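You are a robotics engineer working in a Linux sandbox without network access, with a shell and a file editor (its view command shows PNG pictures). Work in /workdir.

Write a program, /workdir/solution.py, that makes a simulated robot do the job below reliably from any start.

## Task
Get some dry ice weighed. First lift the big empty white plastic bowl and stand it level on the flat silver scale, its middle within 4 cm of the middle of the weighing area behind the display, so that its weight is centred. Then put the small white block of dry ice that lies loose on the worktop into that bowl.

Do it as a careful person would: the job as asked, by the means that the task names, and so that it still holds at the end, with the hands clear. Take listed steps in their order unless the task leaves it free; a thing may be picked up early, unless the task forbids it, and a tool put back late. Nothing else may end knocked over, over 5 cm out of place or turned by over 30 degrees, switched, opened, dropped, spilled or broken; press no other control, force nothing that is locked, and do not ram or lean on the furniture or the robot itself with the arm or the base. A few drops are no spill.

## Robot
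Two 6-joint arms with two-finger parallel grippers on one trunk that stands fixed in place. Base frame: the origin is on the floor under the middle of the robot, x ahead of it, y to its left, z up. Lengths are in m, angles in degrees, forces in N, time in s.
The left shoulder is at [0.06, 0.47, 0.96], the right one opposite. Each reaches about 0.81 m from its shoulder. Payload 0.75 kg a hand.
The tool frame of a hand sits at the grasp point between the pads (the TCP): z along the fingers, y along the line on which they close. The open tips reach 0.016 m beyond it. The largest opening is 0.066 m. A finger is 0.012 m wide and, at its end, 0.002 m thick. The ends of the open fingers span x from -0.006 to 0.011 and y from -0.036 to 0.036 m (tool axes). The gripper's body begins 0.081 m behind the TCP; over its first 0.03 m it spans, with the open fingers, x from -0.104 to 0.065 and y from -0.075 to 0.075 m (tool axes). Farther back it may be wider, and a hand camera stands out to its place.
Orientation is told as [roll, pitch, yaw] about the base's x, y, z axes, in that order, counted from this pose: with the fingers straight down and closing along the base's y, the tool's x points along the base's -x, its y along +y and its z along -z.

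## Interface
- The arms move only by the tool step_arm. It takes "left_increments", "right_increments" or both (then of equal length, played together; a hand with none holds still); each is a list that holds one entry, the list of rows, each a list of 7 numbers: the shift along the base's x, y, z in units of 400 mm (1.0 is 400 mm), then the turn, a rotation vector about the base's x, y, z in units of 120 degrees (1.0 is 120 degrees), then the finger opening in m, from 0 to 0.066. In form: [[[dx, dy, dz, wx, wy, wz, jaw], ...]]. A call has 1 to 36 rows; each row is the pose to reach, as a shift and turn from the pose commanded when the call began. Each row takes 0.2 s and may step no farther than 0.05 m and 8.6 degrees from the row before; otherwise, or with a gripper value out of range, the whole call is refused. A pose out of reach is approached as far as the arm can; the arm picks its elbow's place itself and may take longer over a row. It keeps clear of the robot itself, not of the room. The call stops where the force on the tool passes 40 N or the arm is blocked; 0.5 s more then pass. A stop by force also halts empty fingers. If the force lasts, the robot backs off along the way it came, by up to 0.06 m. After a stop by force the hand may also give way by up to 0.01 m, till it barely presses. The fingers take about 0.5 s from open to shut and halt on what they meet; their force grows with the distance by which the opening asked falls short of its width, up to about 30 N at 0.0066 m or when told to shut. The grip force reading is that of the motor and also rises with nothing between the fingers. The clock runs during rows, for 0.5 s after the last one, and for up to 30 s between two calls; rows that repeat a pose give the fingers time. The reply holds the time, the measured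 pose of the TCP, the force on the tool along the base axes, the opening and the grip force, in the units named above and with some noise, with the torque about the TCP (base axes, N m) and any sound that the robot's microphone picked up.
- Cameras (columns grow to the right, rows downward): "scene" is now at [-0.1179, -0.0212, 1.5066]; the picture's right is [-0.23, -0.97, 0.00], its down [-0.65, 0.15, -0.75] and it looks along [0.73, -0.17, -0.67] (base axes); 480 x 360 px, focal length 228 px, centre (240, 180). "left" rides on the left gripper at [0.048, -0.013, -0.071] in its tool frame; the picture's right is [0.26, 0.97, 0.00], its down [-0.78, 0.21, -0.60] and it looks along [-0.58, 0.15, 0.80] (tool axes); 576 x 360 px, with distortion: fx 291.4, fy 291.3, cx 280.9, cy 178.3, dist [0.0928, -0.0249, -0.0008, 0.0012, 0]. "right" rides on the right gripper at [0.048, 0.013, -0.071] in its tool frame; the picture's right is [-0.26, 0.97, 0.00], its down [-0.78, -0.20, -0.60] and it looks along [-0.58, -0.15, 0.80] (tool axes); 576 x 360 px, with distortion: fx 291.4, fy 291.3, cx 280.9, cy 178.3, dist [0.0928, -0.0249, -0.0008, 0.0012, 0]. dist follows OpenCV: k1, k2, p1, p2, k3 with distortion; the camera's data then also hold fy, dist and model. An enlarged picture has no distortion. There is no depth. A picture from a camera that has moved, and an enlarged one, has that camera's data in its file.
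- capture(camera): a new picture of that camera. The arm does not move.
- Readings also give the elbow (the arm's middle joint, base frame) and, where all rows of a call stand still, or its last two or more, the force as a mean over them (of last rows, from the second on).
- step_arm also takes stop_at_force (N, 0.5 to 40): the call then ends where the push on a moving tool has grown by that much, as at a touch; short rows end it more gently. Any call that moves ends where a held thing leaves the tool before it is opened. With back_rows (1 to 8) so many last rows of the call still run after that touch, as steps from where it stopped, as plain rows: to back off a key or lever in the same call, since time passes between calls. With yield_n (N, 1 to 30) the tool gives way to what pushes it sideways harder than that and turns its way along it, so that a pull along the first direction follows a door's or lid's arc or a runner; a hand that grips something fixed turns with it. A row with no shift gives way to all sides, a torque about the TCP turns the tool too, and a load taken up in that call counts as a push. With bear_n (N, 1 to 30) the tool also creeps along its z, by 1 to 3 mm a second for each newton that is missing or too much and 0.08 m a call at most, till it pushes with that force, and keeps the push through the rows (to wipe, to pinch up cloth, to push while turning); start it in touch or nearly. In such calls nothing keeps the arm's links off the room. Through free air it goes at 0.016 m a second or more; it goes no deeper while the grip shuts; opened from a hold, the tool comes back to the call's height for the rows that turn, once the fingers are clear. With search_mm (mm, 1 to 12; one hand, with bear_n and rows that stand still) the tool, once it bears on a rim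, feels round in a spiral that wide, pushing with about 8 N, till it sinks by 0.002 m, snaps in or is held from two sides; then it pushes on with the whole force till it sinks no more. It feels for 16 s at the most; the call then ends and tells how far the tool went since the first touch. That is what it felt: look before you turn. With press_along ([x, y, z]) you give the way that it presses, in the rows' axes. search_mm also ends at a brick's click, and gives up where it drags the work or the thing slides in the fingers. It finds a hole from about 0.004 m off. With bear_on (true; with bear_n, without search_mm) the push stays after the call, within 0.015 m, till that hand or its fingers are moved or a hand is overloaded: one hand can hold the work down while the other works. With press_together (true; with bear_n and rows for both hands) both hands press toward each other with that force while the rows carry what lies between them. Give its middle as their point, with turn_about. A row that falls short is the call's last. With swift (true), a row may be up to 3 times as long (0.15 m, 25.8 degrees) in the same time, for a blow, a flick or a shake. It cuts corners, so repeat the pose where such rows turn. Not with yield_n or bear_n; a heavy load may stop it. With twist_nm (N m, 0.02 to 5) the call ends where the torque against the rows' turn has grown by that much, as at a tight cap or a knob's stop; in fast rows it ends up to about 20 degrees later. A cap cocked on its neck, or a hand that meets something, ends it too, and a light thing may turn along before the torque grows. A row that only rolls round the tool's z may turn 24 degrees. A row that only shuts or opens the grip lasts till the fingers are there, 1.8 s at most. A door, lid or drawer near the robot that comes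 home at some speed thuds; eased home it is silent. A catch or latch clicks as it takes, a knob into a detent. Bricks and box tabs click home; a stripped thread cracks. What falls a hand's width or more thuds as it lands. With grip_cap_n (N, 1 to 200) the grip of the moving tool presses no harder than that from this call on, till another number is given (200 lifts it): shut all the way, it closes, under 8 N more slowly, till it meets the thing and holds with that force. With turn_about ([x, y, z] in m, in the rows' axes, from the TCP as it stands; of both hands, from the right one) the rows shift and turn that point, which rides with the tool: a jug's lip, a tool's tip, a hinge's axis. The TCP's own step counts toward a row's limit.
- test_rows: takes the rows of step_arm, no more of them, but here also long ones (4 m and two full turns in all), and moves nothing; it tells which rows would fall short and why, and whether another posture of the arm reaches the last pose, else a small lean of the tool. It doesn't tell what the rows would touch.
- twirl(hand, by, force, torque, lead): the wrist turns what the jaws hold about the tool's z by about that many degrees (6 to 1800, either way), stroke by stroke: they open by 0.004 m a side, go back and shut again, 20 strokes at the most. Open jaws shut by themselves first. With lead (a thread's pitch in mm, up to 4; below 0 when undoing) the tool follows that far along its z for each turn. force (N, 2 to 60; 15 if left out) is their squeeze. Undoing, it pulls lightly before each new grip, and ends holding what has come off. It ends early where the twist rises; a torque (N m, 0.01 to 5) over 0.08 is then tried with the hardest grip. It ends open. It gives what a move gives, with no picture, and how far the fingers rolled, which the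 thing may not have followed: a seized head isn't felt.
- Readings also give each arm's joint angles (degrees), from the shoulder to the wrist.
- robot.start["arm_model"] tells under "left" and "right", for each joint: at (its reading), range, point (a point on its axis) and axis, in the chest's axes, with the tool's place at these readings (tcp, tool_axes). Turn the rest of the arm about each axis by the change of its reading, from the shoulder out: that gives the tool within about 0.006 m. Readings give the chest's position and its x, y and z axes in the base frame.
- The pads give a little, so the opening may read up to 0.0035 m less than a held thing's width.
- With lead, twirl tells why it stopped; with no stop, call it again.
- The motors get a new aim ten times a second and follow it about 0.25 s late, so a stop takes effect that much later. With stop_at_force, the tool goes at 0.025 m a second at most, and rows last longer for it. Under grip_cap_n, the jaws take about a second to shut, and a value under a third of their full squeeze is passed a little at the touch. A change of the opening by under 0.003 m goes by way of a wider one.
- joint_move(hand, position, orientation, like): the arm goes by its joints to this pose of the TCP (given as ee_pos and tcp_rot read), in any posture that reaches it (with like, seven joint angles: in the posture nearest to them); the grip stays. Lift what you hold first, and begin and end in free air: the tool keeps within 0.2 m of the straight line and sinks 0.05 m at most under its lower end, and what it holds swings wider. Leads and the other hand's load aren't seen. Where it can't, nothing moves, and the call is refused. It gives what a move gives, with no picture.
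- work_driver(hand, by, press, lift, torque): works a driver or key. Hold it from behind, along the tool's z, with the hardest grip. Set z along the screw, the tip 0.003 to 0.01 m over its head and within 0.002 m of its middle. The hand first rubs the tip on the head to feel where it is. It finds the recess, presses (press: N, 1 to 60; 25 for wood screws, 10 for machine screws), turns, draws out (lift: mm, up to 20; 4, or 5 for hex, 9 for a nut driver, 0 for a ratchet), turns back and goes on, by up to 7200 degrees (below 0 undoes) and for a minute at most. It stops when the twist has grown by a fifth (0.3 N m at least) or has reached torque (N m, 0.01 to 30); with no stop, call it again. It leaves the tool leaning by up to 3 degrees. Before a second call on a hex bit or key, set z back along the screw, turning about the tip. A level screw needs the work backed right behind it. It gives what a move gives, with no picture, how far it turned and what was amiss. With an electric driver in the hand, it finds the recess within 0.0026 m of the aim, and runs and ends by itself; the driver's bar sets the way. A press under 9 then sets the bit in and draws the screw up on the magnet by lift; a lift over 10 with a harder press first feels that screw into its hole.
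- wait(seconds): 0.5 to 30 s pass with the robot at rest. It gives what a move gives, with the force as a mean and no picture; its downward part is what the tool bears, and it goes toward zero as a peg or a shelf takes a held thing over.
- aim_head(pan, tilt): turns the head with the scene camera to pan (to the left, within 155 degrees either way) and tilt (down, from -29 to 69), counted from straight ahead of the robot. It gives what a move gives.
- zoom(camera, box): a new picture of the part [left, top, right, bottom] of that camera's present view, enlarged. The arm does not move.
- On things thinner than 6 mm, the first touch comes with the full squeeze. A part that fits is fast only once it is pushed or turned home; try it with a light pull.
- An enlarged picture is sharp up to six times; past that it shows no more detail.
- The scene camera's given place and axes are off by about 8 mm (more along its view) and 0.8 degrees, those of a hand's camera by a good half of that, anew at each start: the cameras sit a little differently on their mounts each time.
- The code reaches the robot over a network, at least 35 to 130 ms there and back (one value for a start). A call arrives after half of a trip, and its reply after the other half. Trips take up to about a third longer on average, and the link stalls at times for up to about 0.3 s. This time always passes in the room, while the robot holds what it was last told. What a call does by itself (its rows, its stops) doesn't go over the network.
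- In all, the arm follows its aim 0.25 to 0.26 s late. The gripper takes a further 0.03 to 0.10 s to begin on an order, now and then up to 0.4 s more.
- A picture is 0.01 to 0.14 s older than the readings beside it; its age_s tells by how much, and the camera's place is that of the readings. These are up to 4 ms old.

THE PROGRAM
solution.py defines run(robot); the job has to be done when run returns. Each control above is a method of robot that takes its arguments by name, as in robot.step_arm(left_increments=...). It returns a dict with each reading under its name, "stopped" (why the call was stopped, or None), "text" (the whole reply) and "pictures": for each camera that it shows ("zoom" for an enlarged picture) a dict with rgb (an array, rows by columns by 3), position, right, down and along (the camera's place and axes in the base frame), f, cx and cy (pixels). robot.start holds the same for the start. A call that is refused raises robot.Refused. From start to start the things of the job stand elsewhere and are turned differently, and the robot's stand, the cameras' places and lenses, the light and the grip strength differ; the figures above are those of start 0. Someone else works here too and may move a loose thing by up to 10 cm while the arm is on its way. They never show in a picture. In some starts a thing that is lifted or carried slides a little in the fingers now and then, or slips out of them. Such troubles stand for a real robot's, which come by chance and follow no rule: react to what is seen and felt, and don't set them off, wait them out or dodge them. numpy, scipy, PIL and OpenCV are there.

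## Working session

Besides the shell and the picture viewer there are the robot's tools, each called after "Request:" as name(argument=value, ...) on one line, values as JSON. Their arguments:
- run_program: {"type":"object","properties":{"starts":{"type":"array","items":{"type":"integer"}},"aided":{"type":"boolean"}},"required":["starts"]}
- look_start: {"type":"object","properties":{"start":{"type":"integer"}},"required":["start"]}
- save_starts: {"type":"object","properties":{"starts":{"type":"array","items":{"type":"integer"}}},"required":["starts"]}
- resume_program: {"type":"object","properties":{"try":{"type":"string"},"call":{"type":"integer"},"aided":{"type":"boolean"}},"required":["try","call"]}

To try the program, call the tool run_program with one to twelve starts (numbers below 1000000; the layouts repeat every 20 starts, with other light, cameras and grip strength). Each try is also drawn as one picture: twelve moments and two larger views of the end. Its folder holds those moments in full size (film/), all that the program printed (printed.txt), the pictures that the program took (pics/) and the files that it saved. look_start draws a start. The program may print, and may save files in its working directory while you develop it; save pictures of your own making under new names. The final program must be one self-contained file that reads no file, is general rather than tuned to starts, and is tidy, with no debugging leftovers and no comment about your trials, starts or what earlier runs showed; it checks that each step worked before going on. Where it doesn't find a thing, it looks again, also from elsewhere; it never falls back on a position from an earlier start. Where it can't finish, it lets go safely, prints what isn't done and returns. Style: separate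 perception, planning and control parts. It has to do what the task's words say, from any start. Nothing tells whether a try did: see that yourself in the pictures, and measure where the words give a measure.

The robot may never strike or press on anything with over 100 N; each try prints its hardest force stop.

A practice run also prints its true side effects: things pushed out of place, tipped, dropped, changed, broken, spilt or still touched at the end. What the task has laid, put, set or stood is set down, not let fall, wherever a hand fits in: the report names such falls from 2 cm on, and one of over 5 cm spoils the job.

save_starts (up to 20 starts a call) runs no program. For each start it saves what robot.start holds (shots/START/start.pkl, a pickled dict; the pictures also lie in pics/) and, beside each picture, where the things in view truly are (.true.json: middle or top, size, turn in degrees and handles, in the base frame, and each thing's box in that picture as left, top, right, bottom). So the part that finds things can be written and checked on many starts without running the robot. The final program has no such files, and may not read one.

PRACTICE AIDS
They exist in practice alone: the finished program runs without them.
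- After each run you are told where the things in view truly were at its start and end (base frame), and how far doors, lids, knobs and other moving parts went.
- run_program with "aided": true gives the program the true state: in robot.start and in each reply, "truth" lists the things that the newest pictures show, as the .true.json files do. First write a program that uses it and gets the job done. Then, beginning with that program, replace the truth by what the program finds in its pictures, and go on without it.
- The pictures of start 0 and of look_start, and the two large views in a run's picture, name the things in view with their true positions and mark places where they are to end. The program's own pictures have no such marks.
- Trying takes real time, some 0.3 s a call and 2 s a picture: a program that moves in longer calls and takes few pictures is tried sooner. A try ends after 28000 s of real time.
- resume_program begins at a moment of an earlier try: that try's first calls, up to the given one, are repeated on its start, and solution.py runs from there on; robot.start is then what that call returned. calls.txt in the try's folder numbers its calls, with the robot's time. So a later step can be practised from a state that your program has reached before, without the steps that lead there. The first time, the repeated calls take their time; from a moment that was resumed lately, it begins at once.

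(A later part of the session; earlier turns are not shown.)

```bash
cd /workdir && sed -n 1,420p solution.py
```

```text
"""Stand the white bowl on the scale, then put the block of dry ice into it.

The program looks, decides what is still to do, does that one step and looks
again. The head camera finds the things; the hand cameras guide the last
centimetres, since the arms' readings are some degrees off.

Parts: shapes and geometry, perception, planning, control, the job.
"""
import contextlib
import itertools
from dataclasses import dataclass, replace

import cv2
import numpy as np
from scipy import ndimage
from scipy.spatial.transform import Rotation

# =============================================================================
# Shapes and geometry (m, degrees)
# =============================================================================

UP = np.array([0.0, 0.0, 1.0])
WORKTOP_Z = 0.90

# The bowl's circles as (radius, height over its foot).
BOWL_FOOT = (0.062, 0.0)
BOWL_KNEE = (0.0825, 0.016)
BOWL_INNER_EDGE = (0.0885, 0.067)
BOWL_CREST = (0.097, 0.070)
BOWL_SHOULDER = (0.1025, 0.067)
BOWL_SKIRT = (0.104, 0.0555)
BOWL_RADIUS = BOWL_SKIRT[0]
BOWL_HEIGHT = BOWL_CREST[1]
BOWL_FLOOR = 0.003
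RIM_PINCH = np.array([-0.095, 0.0, 0.062])  # where the fingers' middle line crosses the rim
LEVEL = 4.0                 # a bowl that seems tilted by less stands flat

SCALE_SIZE = np.array([0.219, 0.163, 0.019])
PAN_OFFSET = 0.018          # from the scale's middle, away from the display
ICE_SIZE = np.array([0.035, 0.020, 0.021])

TIP_REACH = 0.016           # of the fingers beyond the TCP
WRIST_TO_TCP = 0.20
FULL_OPENING = 0.066
FINGERS_DOWN = np.diag([-1.0, 1.0, -1.0])


def unit(v):
    return v / max(np.linalg.norm(v), 1e-12)


def heading_vector(heading):
    return np.array([np.cos(np.radians(heading)), np.sin(np.radians(heading)), 0.0])


def heading_of(v):
    return float(np.degrees(np.arctan2(v[1], v[0])))


def turn(axis, angle):
    return Rotation.from_rotvec(unit(np.asarray(axis, float)) * angle, degrees=True).as_matrix()


def turn_between(a, b):
    """The smallest rotation that takes direction a to direction b."""
    axis = np.cross(a, b)
    return turn(axis, np.degrees(np.arctan2(np.linalg.norm(axis), a @ b)))


def angle_between(a, b):
    return float(np.degrees(np.arccos(np.clip(unit(a) @ unit(b), -1, 1))))


def flat_distance(a, b):
    return float(np.linalg.norm((a - b)[:2]))


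@dataclass(frozen=True)
class Pose:
    """A place and its axes (the columns of R)."""
    p: np.ndarray
    R: np.ndarray

    @property
    def z(self):
        return self.R[:, 2]

    @property
    def yaw(self):
        return heading_of(self.R[:, 0])

    def __matmul__(self, other):
        return Pose(self.p + self.R @ other.p, self.R @ other.R)

    def inverse(self):
        return Pose(-self.R.T @ self.p, self.R.T)

    def to_world(self, points):
        return self.p + np.asarray(points) @ self.R.T

    def to_local(self, points):
        return (np.asarray(points) - self.p) @ self.R

    def shifted(self, shift):
        return Pose(self.p + shift, self.R)

    def backed(self, distance):
        return self.shifted(-distance * self.z)

    def turn_to(self, other):
        return Rotation.from_matrix(other.R @ self.R.T).as_rotvec(degrees=True)

    def toward(self, other, share):
        part = Rotation.from_rotvec(share * self.turn_to(other), degrees=True).as_matrix()
        return Pose(self.p + share * (other.p - self.p), part @ self.R)


def standing(x, y, z=WORKTOP_Z, yaw=0.0):
    """The pose of a level thing; a thing's origin is the middle of its foot."""
    return Pose(np.array([x, y, z], float), turn(UP, yaw))


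def pan_middle(scale):
    """The scale's x axis points from the display to the weighing area."""
    return scale.to_world([PAN_OFFSET, 0.0, SCALE_SIZE[2]])


def hand_outline(opening):
    """Points on the hand's surface in its tool frame, without the fingertips."""
    def block(near, far, count):
        shares = np.array(list(itertools.product(*(np.linspace(0, 1, n) for n in count))))
        shares = shares[((shares == 0) | (shares == 1)).any(axis=1)]
        u, v, w = shares.T[:, :, None]
        x0, x1, y0, y1, z = ((1 - w) * np.array(near) + w * np.array(far)).T
        return np.column_stack([x0 + u[:, 0] * (x1 - x0), y0 + v[:, 0] * (y1 - y0), z])

    half = opening / 2
    finger = np.vstack([
        block((-0.009, 0.012, half, half + 0.009, -0.002), (-0.02, 0.02, half, half + 0.028, -0.05), (3, 2, 5)),
        block((-0.02, 0.02, half, half + 0.028, -0.06), (-0.02, 0.022, half, half + 0.03, -0.074), (3, 3, 2))])
    rail = block((-0.025, 0.033, -0.075, 0.075, -0.078), (-0.025, 0.033, -0.075, 0.075, -0.11), (4, 10, 2))
    camera = block((0.044, 0.066, -0.026, 0.026, -0.067), (0.044, 0.066, -0.026, 0.026, -0.1), (2, 4, 2))
    bracket = block((-0.106, -0.06, -0.022, 0.022, -0.083), (-0.11, -0.06, -0.022, 0.022, -0.13), (4, 3, 3))
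    wrist = block((-0.03, 0.03, -0.03, 0.03, -0.13), (-0.03, 0.03, -0.03, 0.03, -0.23), (3, 3, 4))
    return np.vstack([finger, finger * [1, -1, 1], rail, camera, bracket, wrist])


def poses_along(waypoints, step, angle_step):
    """Evenly spaced poses after the first waypoint, through all the others."""
    poses = []
    for a, b in zip(waypoints, waypoints[1:]):
        count = int(np.ceil(max(np.linalg.norm(b.p - a.p) / step,
                                np.linalg.norm(a.turn_to(b)) / angle_step, 1)))
        poses += [a.toward(b, k / count) for k in range(1, count + 1)]
    return poses



# =============================================================================
# Perception
# =============================================================================

WORK_AREA = ((0.16, 0.80), (-0.62, 0.66))       # the x and y that the hands can serve
HEAD_TILT = 45
HEAD_PANS = (0, -25, 25)


class View:
    """One picture, freed of distortion, with its camera and maps of its tone."""

    def __init__(self, picture, correction=0.0):
        self.camera = Pose(np.array(picture["position"], float) + correction,
                           np.column_stack([picture["right"], picture["down"], picture["along"]]))
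        self.focal = np.array([picture["f"], picture.get("fy", picture["f"])])
        self.centre = np.array([picture["cx"], picture["cy"]]) - 0.5
        rgb = cv2.GaussianBlur(picture["rgb"].astype(np.float32), (0, 0), 0.7)
        filled = np.ones(rgb.shape[:2], np.float32)
        if picture.get("dist") is not None:
            lens = np.array([[self.focal[0], 0, self.centre[0]], [0, self.focal[1], self.centre[1]], [0, 0, 1]])
            rgb, filled = (cv2.undistort(image, lens, np.array(picture["dist"])) for image in (rgb, filled))
        logs = np.log(rgb + 8)
        self.light = logs @ np.float32([0.3, 0.5, 0.2])
        self.warmth = logs @ np.float32([0.6, 0.4, -1.0])
        self.green = logs @ np.float32([-0.6, 1.0, -0.4])
        self.void = filled < 0.99
        self.glare = rgb.max(axis=2) > 250
        self.shade = np.percentile(self.light, 85) - self.light
        self.dark = self.shade > 1.0    # the robot is nearly black

    def depth(self, points):
        return (np.asarray(points) - self.camera.p) @ self.camera.z

    def project(self, points):
        local = self.camera.to_local(points)
        return self.centre + self.focal * local[..., :2] / np.maximum(local[..., 2:], 0.005)

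    @staticmethod
    def sample(image, pixels, outside=np.nan):
        """The image's values at pixels that come as rows by columns by two."""
        return cv2.remap(image.astype(np.float32), np.clip(pixels, -9, 9999).astype(np.float32), None,
                         cv2.INTER_LINEAR, borderValue=outside)

    def covered_by(self, points, margin=0.004):
        """The mask of the pixels within the convex outline of these points."""
        mask = np.zeros(self.light.shape, np.uint8)
        pixels = np.clip(self.project(points), -9999, 9999).round().astype(np.int32)
        cv2.fillConvexPoly(mask, cv2.convexHull(pixels), 1)
        reach = int(np.ceil(margin * self.focal[0] / max(self.depth(points).mean(), 0.05)))
        return cv2.dilate(mask, np.ones((2 * reach + 1,) * 2, np.uint8)) > 0

    def covered_by_arm(self, hand):
        """What is dim and near the arm's place in the picture; the light may fall on parts of it."""
        palm = hand.pose.to_world(hand_outline(hand.width))
        forearm = np.array([hand.pose.backed(WRIST_TO_TCP).p, hand.elbow])
        near = self.covered_by(palm, 0.025) | self.covered_by(forearm, 0.07)
        return near & ndimage.binary_dilation(self.shade > 0.55, iterations=2)

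    def slid_to(self, pose, point, z):
        """The pose, slid along the line of sight until this point of it is at height z."""
        ray = point - self.camera.p
        return pose.shifted(ray * (z - point[2]) / ray[2])


def grid(area, cell):
    """Points of the floor plan over an area, as rows by columns by three."""
    x, y = np.meshgrid(*(np.arange(low, high + cell / 2, cell) for low, high in area), indexing="ij")
    return np.stack([x, y, np.zeros_like(x)], axis=-1)


def area_round(point, radius):
    return [(c - radius, c + radius) for c in point[:2]]


def circle(radius, height, count=48):
    angles = np.linspace(0, 2 * np.pi, count, endpoint=False)
    return np.column_stack([radius * np.cos(angles), radius * np.sin(angles), np.full(count, height)])


def rounded_rectangle(size, radius, height, count=48):
    ring = circle(radius, height, count) @ turn(UP, 180 / count).T
    return ring + np.sign(ring) * [size[0] / 2 - radius, size[1] / 2 - radius, 0]


def evenly_spaced(ring, count):
    """Points along a closed line, and the piece of it on which each one lies."""
    closed = np.vstack([ring, ring[:1]])
    lengths = np.append(0, np.cumsum(np.linalg.norm(np.diff(closed, axis=0), axis=1)))
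    at = (np.arange(count) + 0.5) / count * lengths[-1]
    return np.column_stack([np.interp(at, lengths, column) for column in closed.T]), np.searchsorted(lengths, at) - 1


@dataclass(frozen=True)
class Shape:
    """What a thing looks like, in its own frame."""
    parts: list             # the vertices of each of its convex parts
    surface: str            # white, metal or black
    lightness: float        # how far it stands out by being lighter, and by being less yellow
    coolness: float
    reach: float            # how far off a first guess may be
    inner: np.ndarray = None    # pairs of points, just inside and just outside of it
    outer: np.ndarray = None
    symmetry: float = 180.0     # a turn after which it looks the same

    def vertices(self, pose):
        return pose.to_world(np.vstack(self.parts))


def block_shape(size):
    levels = ((0.0005, 0.001), (0.0005, size[2] - 0.002), (0.0035, size[2]))
    return Shape([np.vstack([rounded_rectangle(size - inset, 0.002, height, 8) for inset, height in levels])],
                 "white", 2.0, 6.0, 0.008, circle(0.005, 0.017, 16), circle(0.032, 0.010, 16))


def fingertips_shape(opening):
    sections = (((-0.0014, 0.0082), 0.0014, TIP_REACH), ((-0.0073, 0.0141), 0.0154, -0.014))
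    tip = np.array([[x, opening / 2 + y, z] for xs, thickness, z in sections for x in xs for y in (0, thickness)])
    return Shape([tip, tip * [1, -1, 1]], "black", -1.0, 0.0, 0.007)


BOWL = Shape([np.vstack([circle(*ring) for ring in rings]) for rings in
              ((BOWL_CREST, BOWL_SHOULDER, BOWL_SKIRT), (BOWL_FOOT, BOWL_KNEE, BOWL_INNER_EDGE))],
             "white", 2.0, 6.0, 0.014, circle(0.093, 0.068, 40), circle(0.114, 0.062, 40))
SCALE = Shape([np.vstack([rounded_rectangle(SCALE_SIZE, 0.021, height) for height in (0.0035, SCALE_SIZE[2])])],
              "metal", -1.5, 8.0, 0.014,
              evenly_spaced(rounded_rectangle(SCALE_SIZE - 0.026, 0.010, SCALE_SIZE[2]), 40)[0],
              evenly_spaced(rounded_rectangle(SCALE_SIZE + 0.030, 0.030, 0.010), 40)[0])
ICE = block_shape(ICE_SIZE)
ICE_ON_END = replace(block_shape(ICE_SIZE[::-1]), symmetry=90.0)
ICE_IN_BOWL = replace(ICE, lightness=4.0, coolness=0.0)


@dataclass
class Sighting:
    pose: Pose
    seen: float = 0.0       # the share of the outline that is in view
    support: float = 0.0    # the share of that along which the picture has an edge

    @property
    def worth(self):
        return self.support * np.sqrt(self.seen)

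    def holds(self, seen, support):
        return self.seen >= seen and self.support >= support


class Matcher:
    """Finds one shape in one view, by the step in tone along its outline."""

    def __init__(self, view, shape, hidden=False):
        self.view, self.shape = view, shape
        light, dark = view.light, view.dark
        if shape.surface == "metal":    # It glints and has thin black lines, neither of which is its outline.
            glint, line = (int(view.focal[0] / share) | 1 for share in (180, 70))
            light, dark = ndimage.grey_opening(light, glint), ndimage.binary_opening(dark, np.ones((line, line)))
        tone = np.where(view.void | hidden, np.nan, shape.lightness * light - shape.coolness * view.warmth)
        self.inside = tone if shape.surface == "black" else np.where(dark, np.nan, tone)
        self.outside = self.inside if shape.surface == "metal" else tone

    def _steps(self, inner, outer):
        return self.view.sample(self.inside, inner) - self.view.sample(self.outside, outer)

    def scan(self, area, z, cell, count, yaws=(0,)):
        """The level poses in an area at which the shape stands out most all round."""
        places = grid(area, cell) + z * UP
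        scores = []
        for yaw in yaws:
            steps = np.tanh(self._steps(*(self.view.project(places.reshape(-1, 1, 3) + probes @ turn(UP, yaw).T)
                                          for probes in (self.shape.inner, self.shape.outer))))
            score = np.nan_to_num(steps).mean(axis=1) / np.sqrt(np.isfinite(steps).mean(axis=1) + 0.1)
            scores.append(score.reshape(places.shape[:2]))
        score, which = np.max(scores, axis=0), np.argmax(scores, axis=0)
        peaks = np.argwhere((score == ndimage.maximum_filter(score, int(0.04 / cell) | 1)) & (score > 0.1))
        peaks = sorted(map(tuple, peaks), key=lambda peak: -score[peak])[:count]
        return [standing(*places[peak], yaws[which[peak]]) for peak in peaks]

    def outline(self, pose):
        """Points of the thing on its outline, with the outward directions in the picture."""
        project = self.view.project
        parts = [pose.to_world(vertices) for vertices in self.shape.parts]
        rings = [part[cv2.convexHull(project(part).astype(np.float32), returnPoints=False)[:, 0]] for part in parts]
        found = []
        for ring in rings:
            points, piece = evenly_spaced(ring, 100)
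            tangents = (np.roll(project(ring), -1, axis=0) - project(ring))[piece]
            normals = tangents[:, ::-1] * [1, -1] / np.linalg.norm(tangents, axis=1, keepdims=True)
            others = [project(other).astype(np.float32) for other in rings if other is not ring]
            free = [all(cv2.pointPolygonTest(other, pixel, False) < 0 for other in others)
                    for pixel in project(points).tolist()]
            found.append((points[free], normals[free]))
        return tuple(map(np.vstack, zip(*found)))

    def _edges(self, points, normals, reach):
        """Along each normal, the offset and the height of the likeliest step; and a pixel's size there."""
        pixel = np.maximum(self.view.depth(points), 0.02)[:, None] / self.view.focal[0]
        offsets = np.linspace(-reach, reach, 25)
        half_width = np.maximum(max(reach / 5, 0.0008) / pixel, 1.3)
        steps = self._steps(*(self.view.project(points)[:, None] + (offsets / pixel + side * half_width)[..., None]
                              * normals[:, None] for side in (-1, 1)))
        seen = np.isfinite(steps[:, offsets <= 0]).mean(axis=1) > 0.9
        steps = np.clip(np.nan_to_num(steps), 0, None)
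        best = np.argmax(np.sqrt(steps) * (1 - 0.3 * (offsets / reach) ** 2), axis=1)
        return offsets[best], np.where(seen, steps[np.arange(len(best)), best], np.nan), pixel[:, 0]

    def fit(self, pose, freedom, pivot=(0, 0, 0)):
        """Move the shape from a first guess until its outline lies on the picture's edges.

        freedom tells how far it is likely to be off along, and turned about, x, y and z.
        """
        view, spread, moved = self.view, np.array(freedom) * np.repeat([1, np.pi / 180], 3), np.zeros(6)
        for reach in self.shape.reach * np.array([1, 1, 0.7, 0.5, 0.35, 0.3, 0.3]):
            centre = pose.to_world(pivot)
            points, normals = self.outline(pose)
            offsets, heights, _ = self._edges(points, normals, reach)
            aside = ((view.project(points) - view.centre) / view.focal * normals).sum(axis=1)
            outward = np.column_stack([normals, -aside]) @ view.camera.R.T
            slopes = np.hstack([outward, np.cross(points - centre, outward)]) * spread
            trust, step = np.clip(np.nan_to_num(heights), 0, 1) / 0.003 ** 2, np.zeros(6)
            for softness in (1.0, 0.5, 0.3, 0.2):
                weighted = slopes.T * trust / (1 + ((offsets - slopes @ step) / (softness * reach)) ** 2)
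                step = np.linalg.solve(weighted @ slopes + np.eye(6), weighted @ offsets - moved)
            moved += step
            shift, spin = np.split(step * spread, 2)
            R = Rotation.from_rotvec(spin).as_matrix()
            pose = Pose(centre + shift + R @ (pose.p - centre), R @ pose.R)
        offsets, heights, pixel = self._edges(*self.outline(pose), 0.5 * self.shape.reach)
        on_edge = np.abs(offsets) < np.maximum(0.2 * self.shape.reach, 1.2 * pixel)
        seen = np.isfinite(heights)
        support = (on_edge * np.clip(np.nan_to_num(heights) / 0.4, 0, 1)).sum() / max(seen.sum(), 1)
        return Sighting(pose, float(seen.mean()), float(support))


def best_of(sightings):
    return max(sightings, key=lambda sighting: sighting.worth, default=Sighting(None))


def match_bowl(view, near, radius, freedom, hidden=False, tilts=(), pivot=(0, 0, 0)):
    """Try the expected pose first, then other places, heights and tilts round it."""
    matcher = Matcher(view, BOWL, hidden)
    first = matcher.fit(near, freedom, pivot)
    if first.holds(0.4, 0.92):
        return first
    places = [place for level in (near.shifted(rise * UP) for rise in (0, -0.018, 0.018))
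              for place in [level] + matcher.scan(area_round(level.p, radius), level.p[2], 0.006, 2)]
    turns = [np.eye(3)] + [turn(heading_vector(heading), tilt) for tilt in tilts for heading in range(0, 360, 90)]
    return best_of([matcher.fit(Pose(place.p, R @ near.R), freedom, pivot) for place in places for R in turns])


def match_scale(view, near, radius, hidden):
    """Try the expected pose first, then other places within the radius."""
    matcher, freedom = Matcher(view, SCALE, hidden), (0.03, 0.03, 0.015, 0, 0, 20)
    found = matcher.fit(near, freedom)
    if radius and found.support < 0.85:
        places = matcher.scan(area_round(near.p, radius), WORKTOP_Z, 0.008, 3, near.yaw + np.arange(-30, 31, 10))
        found = best_of([found] + [matcher.fit(place, freedom) for place in places])
    return replace(found, pose=view.slid_to(found.pose, found.pose.p + 0.015 * UP, WORKTOP_Z + 0.015))


def match_ice(view, near, radius, height_freedom, hidden=False, shapes=(ICE, ICE_ON_END)):
    """From some sides a lying block has the outline of one on end, so a later shape must fit clearly better."""
    hidden = hidden | ndimage.binary_dilation(view.dark, iterations=2)
```

```bash
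cd /workdir && sed -n 420,900p solution.py
```

```text
    hidden = hidden | ndimage.binary_dilation(view.dark, iterations=2)
    matchers = [Matcher(view, shape, hidden) for shape in shapes]
    places = [near] + matchers[0].scan(area_round(near.p, radius), near.p[2], 0.004, 4)
    best = Sighting(None)
    for shape, matcher in zip(shapes, matchers):
        yaws = near.yaw + np.arange(15 - shape.symmetry / 2, shape.symmetry / 2, 30)
        sightings = [matcher.fit(standing(*place.p, yaw), (0.03, 0.03, height_freedom, 0, 0, 40))
                     for place in places for yaw in yaws]
        found = best_of([sighting for sighting in sightings if has_plain_top(view, shape, sighting.pose)])
        if found.worth > 1.2 * best.worth:
            best = found
    return best


def match_fingertips(view, hand, opening):
    """Where the camera sees the empty hand."""
    shape = fingertips_shape(opening)
    ends = [view.covered_by(hand.to_world(part[:4]), 0.018) for part in shape.parts]
    matcher = Matcher(view, shape, ~np.any(ends, axis=0))
    seeds = [hand.shifted(hand.R @ [x, y, 0]) for x in (-0.007, 0, 0.007) for y in (-0.005, 0.005)]
    return best_of([matcher.fit(seed, (0.01, 0.01, 0.01, 0, 0, 0)) for seed in seeds])


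def has_plain_top(view, shape, pose):
    """Unlike glints in glass, the block's top is of one even tone."""
    top = np.vstack([shape.parts[0][-8:] * [share, share, 1] for share in (0.2, 0.45, 0.7)])
    light = view.sample(view.light, view.project(pose.to_world(top))[None], 0.0)
    return np.subtract(*np.percentile(light, [85, 15])) < 0.2


def is_whiter_than_round_it(view, ice):
    """The block is less yellow than the worktop, or else much lighter than what it lies on."""
    inner, outer = (view.project(ice.to_world(probes))[None] for probes in (ICE.inner, ICE.outer))
    warmer, lighter = (view.sample(tone, inner) - view.sample(tone, outer) for tone in (view.warmth, view.light))
    return np.mean((warmer < -0.06) | (lighter > 0.35)) > 0.55


def with_display_behind(view, scale):
    """The scale's pose, turned so that its green display lies toward its -x."""
    display = grid(((-0.098, -0.068), (-0.04, 0.04)), 0.004) + SCALE_SIZE[2] * UP
    turned = Pose(scale.p, turn(UP, 180) @ scale.R)
    return max((scale, turned), key=lambda pose: np.percentile(
        view.sample(view.green, view.project(pose.to_world(display)), -1.0), 90))


def support_height(scale, point):
    on_scale = scale is not None and (np.abs(scale.to_local(point)[:2]) < SCALE_SIZE[:2] / 2).all()
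    return WORKTOP_Z + on_scale * SCALE_SIZE[2]


class Clutter:
    """A floor plan of where other things stand on the worktop, or hide it."""
    CELL = 0.005
    DOUBT = 0.018   # what only may be glass counts as so much farther off than what surely stands there

    def __init__(self, view):
        self.places = grid(WORK_AREA, self.CELL) + WORKTOP_Z * UP
        self.solid = self.glass = np.zeros(self.places.shape[:2], bool)
        self.room = np.ones(self.solid.shape)
        profile = np.nanmedian(view.sample(view.light + 2 * view.warmth, view.project(self.places[:50])), axis=1)
        self.front_edge = self.places[np.nanargmax(profile[3:] - profile[:-3]), 0, 0] + 0.03

    def update(self, view, hidden):
        """Take in an overview. Behind the job's own things, what was seen before stays."""
        pixels = view.project(self.places)
        warmth, green, light = (view.sample(tone, pixels, 0.0) for tone in (view.warmth, view.green, view.light))
        seen = (view.sample(hidden, pixels, 1.0) == 0) & (self.places[..., 0] > self.front_edge + 0.03)
        near = seen & (self.places[..., 0] < self.front_edge + 0.25)
        coloured = (np.abs(warmth - np.median(warmth[near])) > 0.10) | (np.abs(green - np.median(green[near])) > 0.06)
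        glare = view.sample(view.glare, pixels, 0.0) > 0.5
        # Clear glass shows only by its faint lines; a black line is a cord that lies flat.
        lines = ndimage.black_tophat(light, 5)
        cord = ndimage.binary_dilation(lines > 0.28, iterations=4)
        faint = (lines > 0.07) & ~cord & ndimage.binary_erosion(seen, iterations=3)
        self.solid = np.where(seen, self._footprint(seen & coloured & ~glare), self.solid)
        self.glass = np.where(seen, self._footprint(seen & ndimage.binary_closing(faint, np.ones((7, 7)))), self.glass)
        self.room = np.minimum(self._distances(self.solid), self._distances(self.glass) + self.DOUBT)

    @staticmethod
    def _footprint(mask):
        """Only a thing's front is sure to show, so it is taken to reach 5 cm farther back."""
        return ndimage.maximum_filter1d(ndimage.binary_opening(mask, np.ones((3, 3))), 11, axis=0, origin=5)

    def _distances(self, mask):
        return ndimage.distance_transform_edt(~mask) * self.CELL if mask.any() else np.ones(mask.shape)

    def distance(self, points):
        cells = (np.asarray(points)[:, :2] - self.places[0, 0, :2]) / self.CELL
        return ndimage.map_coordinates(self.room, cells.T, order=1, mode="nearest") - self.CELL / 2


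@dataclass
class Scene:
    """Where the things were last seen."""
    bowl: Pose = None
    scale: Pose = None
    ice: Pose = None
    ice_in_view: bool = False
    ice_in_bowl: bool = False
    clutter: Clutter = None

    def hidden_in(self, view, margin=0.004):
        return view.covered_by(BOWL.vertices(self.bowl), margin)


class Eyes:
    """Takes the pictures and finds the job's things in them."""

    def __init__(self, robot):
        self.robot = robot
        self.overview = None
        self.height_error = 0.0     # of the head camera
        self.fingertips = dict.fromkeys(("left", "right"), Sighting(standing(0, 0, 0), support=0.7))

    def _capture(self, camera, correction=0.0):
        return View(self.robot.capture(camera=camera)["pictures"][camera], correction)

    def _view_from(self, hand):
        """How the camera really sits on the hand shows by where it sees the fingertips."""
        view = self._capture(hand.name, hand.correction)
        if not hand.holds_something:
            tips = match_fingertips(view, hand.pose, hand.width)
            tips.pose = hand.pose.inverse() @ tips.pose
            if tips.holds(0.35, self.fingertips[hand.name].support - 0.02) and np.linalg.norm(tips.pose.p) < 0.018:
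                self.fingertips[hand.name] = tips
        view.camera = view.camera.shifted(-hand.pose.R @ self.fingertips[hand.name].pose.p)
        return view

    def _close_up(self, point, half_width):
        view = self.overview
        half_size = np.array(view.light.shape[::-1]) / 2
        half = half_size * np.clip(half_width * view.focal[0] / view.depth(point) / half_size[0], 1 / 6, 1)
        middle = np.clip(view.project(point), half, 2 * half_size - half)
        box = [int(round(edge)) for edge in (*(middle - half), *(middle + half))]
        return View(self.robot.zoom(camera="scene", box=box)["pictures"]["zoom"])

    # ---- By the head camera, with the hands out of the way ----

    def survey(self, scene):
        """Bring the scene up to date. Tells whether bowl and scale were found."""
        for pan in HEAD_PANS:
            self.robot.aim_head(pan=pan, tilt=HEAD_TILT)
            self.overview = self._capture("scene")
            view, bowl = self._find_bowl()
            scale = bowl and self._find_scale(bowl, scene.scale)
            if scale:
                break
        else:
            return False
        scene.scale, scene.bowl = scale, self._at_rest(view, bowl, scale)
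        scene.clutter = scene.clutter or Clutter(self.overview)
        ice = self._ice_in_bowl(view, bowl)
        scene.ice_in_bowl = ice is not None
        ice = ice or self._find_loose_ice(scene)
        scene.ice, scene.ice_in_view = ice or scene.ice, ice is not None
        things = [(BOWL, scene.bowl), (SCALE, scale)] + [(ICE, ice)] * scene.ice_in_view
        scene.clutter.update(self.overview, np.any([self.overview.covered_by(shape.vertices(pose), 0.005)
                                                    for shape, pose in things], axis=0))
        return True

    def _find_bowl(self):
        for guess in Matcher(self.overview, BOWL).scan(WORK_AREA, WORKTOP_Z + 0.01, 0.008, 3):
            view = self._close_up(guess.p + 0.04 * UP, 0.19)
            found = match_bowl(view, guess, 0.03, (0.03, 0.03, 0.03, 10, 10, 0), tilts=(12,))
            if found.holds(0.5, 0.65):
                return view, found.pose
        return None, None

    def _at_rest(self, view, bowl, scale):
        """A picture tells direction better than distance, so a level bowl is slid onto what bears it.

        A tilted one is slid by as much as a level one was.
        """
        middle = bowl.to_world([0, 0, 0.05])
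        if angle_between(bowl.z, UP) > LEVEL:
            return view.slid_to(bowl, middle, middle[2] - self.height_error)
        high = view.slid_to(bowl, middle, WORKTOP_Z + SCALE_SIZE[2] + 0.05)
        rest = view.slid_to(bowl, middle, support_height(scale, high.p) + 0.05)
        self.height_error = bowl.p[2] - rest.p[2]
        return standing(*rest.p)

    def _find_scale(self, bowl, last):
        matcher = Matcher(self.overview, SCALE, self.overview.covered_by(BOWL.vertices(bowl)))
        guesses = matcher.scan(WORK_AREA, WORKTOP_Z, 0.01, 3, range(0, 180, 12))
        for guess in [last] * (last is not None) + guesses:
            view = self._close_up(guess.p, 0.19)
            found = match_scale(view, guess, 0, view.covered_by(BOWL.vertices(bowl)))
            if found.holds(0.2, 0.7):
                return found.pose if guess is last else with_display_behind(view, found.pose)
        return None

    @staticmethod
    def _ice_in_bowl(view, bowl):
        outside = ~view.covered_by(bowl.to_world(circle(*BOWL_INNER_EDGE)), 0)
        found = match_ice(view, bowl.shifted(BOWL_FLOOR * UP), 0.07, 0.004, outside, [ICE_IN_BOWL])
        return found.pose if found.holds(0.4, 0.45) else None

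    def _find_loose_ice(self, scene):
        area = ((scene.clutter.front_edge, WORK_AREA[0][1]), WORK_AREA[1])
        matcher = Matcher(self.overview, ICE, scene.hidden_in(self.overview))
        guesses = matcher.scan(area, WORKTOP_Z, 0.005, 12)
        guesses = sorted(guesses, key=self._plainness, reverse=True)[:4] + [scene.ice] * (scene.ice is not None)
        return next(filter(None, (self.ice_near(scene, guess, 0.03) for guess in guesses)), None)

    def _plainness(self, guess):
        """How well the overview shows a white spot here, on a plain ground."""
        view = self.overview
        inner, outer = (view.project(guess.to_world(probes))[None] for probes in (ICE.inner, ICE.outer))
        tone = ICE.lightness * view.light - ICE.coolness * view.warmth
        spot, ground = view.sample(tone, inner, 0.0).mean(), view.sample(tone, outer, 0.0)
        return min(spot - np.median(ground), 1.0) - np.mean(np.abs(ground - np.median(ground)))

    # ---- By the head camera, with a hand at work. None means not seen. ----

    def ice_near(self, scene, expected, radius):
        view = self._close_up(expected.p, radius + 0.03)
        found = match_ice(view, expected, radius, 0.015, scene.hidden_in(view))
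        if not (found.holds(0.6, 0.88) and is_whiter_than_round_it(view, found.pose)):
            return None
        middle = found.pose.p + 0.01 * UP
        high = view.slid_to(found.pose, middle, WORKTOP_Z + SCALE_SIZE[2] + 0.01)
        return view.slid_to(found.pose, middle, support_height(scene.scale, high.p) + 0.01)

    def bowl_near(self, hand, expected, radius):
        view = self._close_up(expected.p + 0.04 * UP, radius + 0.14)
        found = match_bowl(view, expected, radius, (0.03, 0.03, 0.015, 0, 0, 0), view.covered_by_arm(hand))
        middle = np.array([0, 0, 0.05])
        if found.holds(0.2, 0.7):
            return view.slid_to(found.pose, found.pose.to_world(middle), expected.to_world(middle)[2])
        return None

    def scale_near(self, hand, expected, bowl):
        """A short piece of its outline would fit other straight edges as well, so much of it must show."""
        view = self._close_up(expected.p, 0.24)
        hidden = view.covered_by(BOWL.vertices(bowl), 0.008) | view.covered_by_arm(hand)
        found = match_scale(view, expected, 0.12, hidden)
        return found.pose if found.holds(0.45, 0.8) else None

    def held_bowl(self, hand, expected):
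        """The carried bowl; the hand's height stands in for its distance."""
        view = self._close_up(expected.p + 0.04 * UP, 0.2)
        found = match_bowl(view, expected, 0.04, (0.02, 0.02, 0.02, 7, 7, 0), view.covered_by_arm(hand),
                           tilts=(12,), pivot=RIM_PINCH)
        if found.holds(0.2, 0.6):
            return view.slid_to(found.pose, found.pose.to_world(RIM_PINCH), expected.to_world(RIM_PINCH)[2])
        return None

    # ---- By a hand's camera: things as that hand's readings place them ----

    def bowl_from_hand(self, hand, expected, radius, carried=None):
        """A carried block hides part of the bowl."""
        view = self._view_from(hand)
        hidden = carried is not None and view.covered_by(ICE.vertices(carried), 0.008)
        pivot = RIM_PINCH if carried is None else np.zeros(3)
        found = match_bowl(view, expected, radius, (0.03, 0.03, 0.012, 4, 4, 0), hidden, pivot=pivot)
        return found.pose if found.holds(0.18, 0.8) else None

    def ice_from_hand(self, hand, expected, radius):
        """Of the block's two like ends, the one nearer to the expected turn is its x."""
        view = self._view_from(hand)
        found = match_ice(view, expected, radius, 0.02)
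        if found.holds(0.6, 0.75) and is_whiter_than_round_it(view, found.pose):
            return Pose(found.pose.p, turn(UP, 180 * (found.pose.R[:, 0] @ expected.R[:, 0] < 0)) @ found.pose.R)
        return None

# =============================================================================
# Planning
# =============================================================================

RIM_LEAN = 29.0                 # the outer fingertip then props the bowl's wall
RIM_DEPTH = 0.024
RIM_OPENING = 0.052
RIM_STANDOFF = 0.085
BOWL_LIFT = 0.020               # over the scale's top
BOWL_CARRY_Z = WORKTOP_Z + SCALE_SIZE[2] + BOWL_LIFT
LANDING_TILT = 1.5              # far side first: that way the bowl can pivot in the grip
BOWL_STRIDE = 0.06
ICE_STANDOFF = 0.09
TIP_GAP = 0.003
RELEASE_GAP = 0.014
CLUTTER_HEIGHT = 0.21
TRAVEL_Z = 1.13
SPARE_REACH = 0.020             # a nearly straight arm reads friction as a large force,
EASY_REACH = 0.036              # so more is kept where the hand is free to lean
WIDE_BERTH = 0.07
ROOMY = 0.016                   # clearance that the errors of sight and readings don't use up


class ArmModel:
    """The reach and the wrist's limits of one arm."""

    def __init__(self, start, name):
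        model = start["arm_model"][name]
        points = np.array(model["point"]) + start["chest position"]
        self.name = name
        self.side = 1 if name == "left" else -1
        self.shoulder = points[1]
        self.upper = np.linalg.norm(points[3] - points[1])
        self.fore = np.linalg.norm(points[5] - points[3])
        self.max_bend = model["range"][5][1]
        self.max_roll = model["range"][6][1]
        self.rest = Pose(np.array([0.21, 0.44 * self.side, 1.17]), FINGERS_DOWN)

    def posture(self, pose):
        """The spare reach, and the swivel, bend and roll of the wrist."""
        span = pose.p - WRIST_TO_TCP * pose.z - self.shoulder
        length = np.linalg.norm(span)
        cosine = (self.fore ** 2 + length ** 2 - self.upper ** 2) / (2 * self.fore * length)
        slope = angle_between(UP, span) + np.degrees(np.arccos(np.clip(cosine, -1, 1)))
        m = (turn(UP, heading_of(span)) @ turn([0, 1, 0], slope)).T @ pose.R
        swivel, roll = np.degrees(np.arctan2([m[1, 2], m[2, 1]], [m[0, 2], -m[2, 0]]))
        return self.upper + self.fore - length, swivel, angle_between(UP, m[:, 2]), roll

    def spare(self, pose):
        """The reach left over at this pose; below zero if it can't be taken."""
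        spare, swivel, bend, roll = self.posture(pose)
        usable = abs(swivel) < 90 and 12 < bend < self.max_bend - 4 and abs(roll) < self.max_roll - 20
        return spare if usable else -1.0

    def leaned_into_reach(self, pose):
        """The pose with its fingers pointing just as far outward as the reach asks."""
        axis = np.cross(pose.p - self.shoulder, UP)
        leaned = [Pose(pose.p, turn(axis, lean) @ pose.R) for lean in range(0, 50, 3)]
        return next((pose for pose in leaned if self.spare(pose) >= EASY_REACH), None) or max(leaned, key=self.spare)

    def free_path(self, waypoints, step):
        """Poses through the waypoints in free air, where the hand may lean as it needs."""
        path = waypoints[:1]
        for waypoint in waypoints[1:]:
            path += self._unwound(path[-1], waypoint)
        return [self.leaned_into_reach(pose) for pose in poses_along(path, step, 15)]

    def high_road(self, start, end):
        """Up, over everything and down again."""
        corners = [Pose(np.array([*pose.p[:2], max(pose.p[2], TRAVEL_Z)]), pose.R) for pose in (start, end)]
        return self.free_path([start, *corners, end], 0.06)

    def _unwound(self, a, b):
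        """Waypoints from a to b on which the wrist rolls the way that its stops allow."""
        roll = self.posture(self.leaned_into_reach(b))[3] - self.posture(self.leaned_into_reach(a))[3]
        if abs(roll) < 120:
            return [b]
        start = Pose(a.p, a.R @ turn(UP, roll / 2))
        end = Pose(b.p, b.R @ turn(UP, -roll / 2))
        return [start.toward(end, 0.5), b]


def distance_to_bowl(bowl, points):
    local = bowl.to_local(points)
    section = np.column_stack([np.hypot(local[:, 0], local[:, 1]), local[:, 2]])
    profile = np.array([BOWL_FOOT, BOWL_KNEE, BOWL_INNER_EDGE, BOWL_CREST, BOWL_SHOULDER, BOWL_SKIRT])
    distances = []
    for a, b in zip(profile, profile[1:]):
        share = np.clip((section - a) @ (b - a) / ((b - a) @ (b - a)), 0, 1)
        distances.append(np.linalg.norm(section - a - share[:, None] * (b - a), axis=1))
    return np.min(distances, axis=0) - 0.002


def distance_to_scale(scale, points):
    beyond = np.abs(scale.to_local(points) - [0, 0, SCALE_SIZE[2] / 2]) - SCALE_SIZE / 2
    return np.linalg.norm(np.maximum(beyond, 0), axis=1) + np.minimum(beyond.max(axis=1), 0)


@dataclass
class Obstacles:
    """What a hand has to keep clear of."""
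    clutter: Clutter
    scale: Pose
    bowl: Pose = None

    def _from_clutter(self, points):
        return np.maximum(self.clutter.distance(points), points[:, 2] - WORKTOP_Z - CLUTTER_HEIGHT)

    def clearance(self, poses, outline):
        points = np.vstack([pose.to_world(outline) for pose in poses])
        distances = [points[:, 2] - WORKTOP_Z + 0.01, distance_to_scale(self.scale, points) + 0.005,
                     self._from_clutter(points)]
        if self.bowl is not None:
            distances.append(distance_to_bowl(self.bowl, points))
        return float(np.min(distances))

    def berth(self, poses, outline):
        """The room to the clutter. A hand that has not been aligned yet may be centimetres off."""
        return min(float(self._from_clutter(np.vstack([pose.to_world(outline) for pose in poses])).min()), WIDE_BERTH)


def merit(spare, clearance):
    """Reach and room count up to a comfortable margin; a lack of either counts heavily."""
    return (min(spare, 0.04) + 4 * min(spare - SPARE_REACH, 0)
            + 2 * min(clearance, 0.03) + 4 * min(clearance - 0.012, 0))


def rim_grip(bowl, heading, side):
    """The hand's pose on the rim, from which the bowl's middle lies toward heading."""
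    along = heading_vector(heading)
    inward = unit(along - (along @ bowl.z) * bowl.z)
    sine, cosine = np.sin(np.radians(RIM_LEAN)), np.cos(np.radians(RIM_LEAN))
    z = inward * sine - bowl.z * cosine
    y = side * (inward * cosine + bowl.z * sine)
    pinch = bowl.p + RIM_PINCH[0] * inward + RIM_PINCH[2] * bowl.z
    return Pose(pinch + RIM_DEPTH * z, np.column_stack([np.cross(y, z), y, z]))


def bowl_goal(scale, clutter):
    """The middle of the weighing area, eased a little away from anything close."""
    middle = pan_middle(scale)
    shifts = [np.zeros(3)] + [0.01 * heading_vector(heading) for heading in range(0, 360, 30)]
    return middle + max(shifts, key=lambda shift: min(clutter.distance([middle + shift])[0], BOWL_RADIUS + 0.03)
                        - 0.3 * np.linalg.norm(shift))


def bowl_route(start, goal, clutter):
    """Stations for the bowl's middle: round the clutter, and always over the worktop."""
    start, goal = (np.array([*point[:2], BOWL_CARRY_Z]) for point in (start, goal))

    def stations(corners, stride):
        waypoints = [Pose(point, np.eye(3)) for point in (start, *corners, goal)]
        return np.array([pose.p for pose in poses_along(waypoints, stride, 90)])

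    def worth(corners):
        points = stations(corners, 0.01)
        room = np.minimum(clutter.distance(points) - BOWL_RADIUS, 0.035)
        footing = np.minimum(points[:, 0] - clutter.front_edge - BOWL_FOOT[0] - 0.015, 0)
        return 2 * room.mean() + room.min() + 3 * footing.min() - 0.001 * len(points)

    routes = [[]]
    if flat_distance(start, goal) > 0.08:
        for x, first, last in itertools.product(goal[0] - np.arange(0, 0.16, 0.015), (0.05, 0.25), (0.7, 0.9)):
            routes.append([np.array([x, start[1] + share * (goal[1] - start[1]), BOWL_CARRY_Z])
                           for share in (first, last)])
    return [start, *stations(max(routes, key=worth), BOWL_STRIDE)]


@dataclass
class BowlPlan:
    arm: ArmModel
    stations: list      # level poses of the carried bowl, x from the hand to its middle

    @property
    def heading(self):
        return self.stations[0].yaw

    def grip(self, bowl):
        return rim_grip(bowl, self.heading, self.arm.side)


def plan_bowl(arms, scene, goal, tried=(), headings=range(-75, 76, 15)):
    """Choose the arm, the place on the rim and how the hand swings round on the way.

    The hand had best end beside the bowl, where it doesn't hide it from the head.
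    """
    route = bowl_route(scene.bowl.p, goal, scene.clutter)
    obstacles, outline = Obstacles(scene.clutter, scene.scale), hand_outline(RIM_OPENING)
    best, best_worth = None, -np.inf
    for arm, first, last in itertools.product(arms, headings, range(-90, 91, 15)):
        if abs(last - first) > 20 * (len(route) - 1):
            continue
        plan = BowlPlan(arm, [standing(*point, yaw) for point, yaw in zip(route, np.linspace(first, last, len(route)))])
        approach = [plan.grip(scene.bowl).backed(distance) for distance in (RIM_STANDOFF, 0)]
        carry = [rim_grip(station, station.yaw, arm.side) for station in plan.stations]
        poses = [*approach, *carry, carry[-1].backed(RIM_STANDOFF)]
        spare = min(arm.spare(pose) for pose in poses)
        if spare < 0.005:
            continue
        hiding = max(45 + arm.side * (last - heading_of(goal)), 0)
        repeats = sum(old.arm is arm and abs(old.heading - first) < 10 for old in tried)
        worth = (merit(spare, obstacles.clearance(poses, outline)) + 0.5 * obstacles.berth(approach, outline)
                 - 4e-4 * hiding - 0.01 * repeats - 1e-4 * abs(first) - 1.5e-4 * abs(last - first))
        if worth > best_worth:
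            best, best_worth = plan, worth
    return best


@dataclass
class IcePlan:
    arm: ArmModel
    quarter: int        # the fingers close across the block's width (even) or length (odd)
    pitch: float
    roll: float
    clearance: float = 0.0
```

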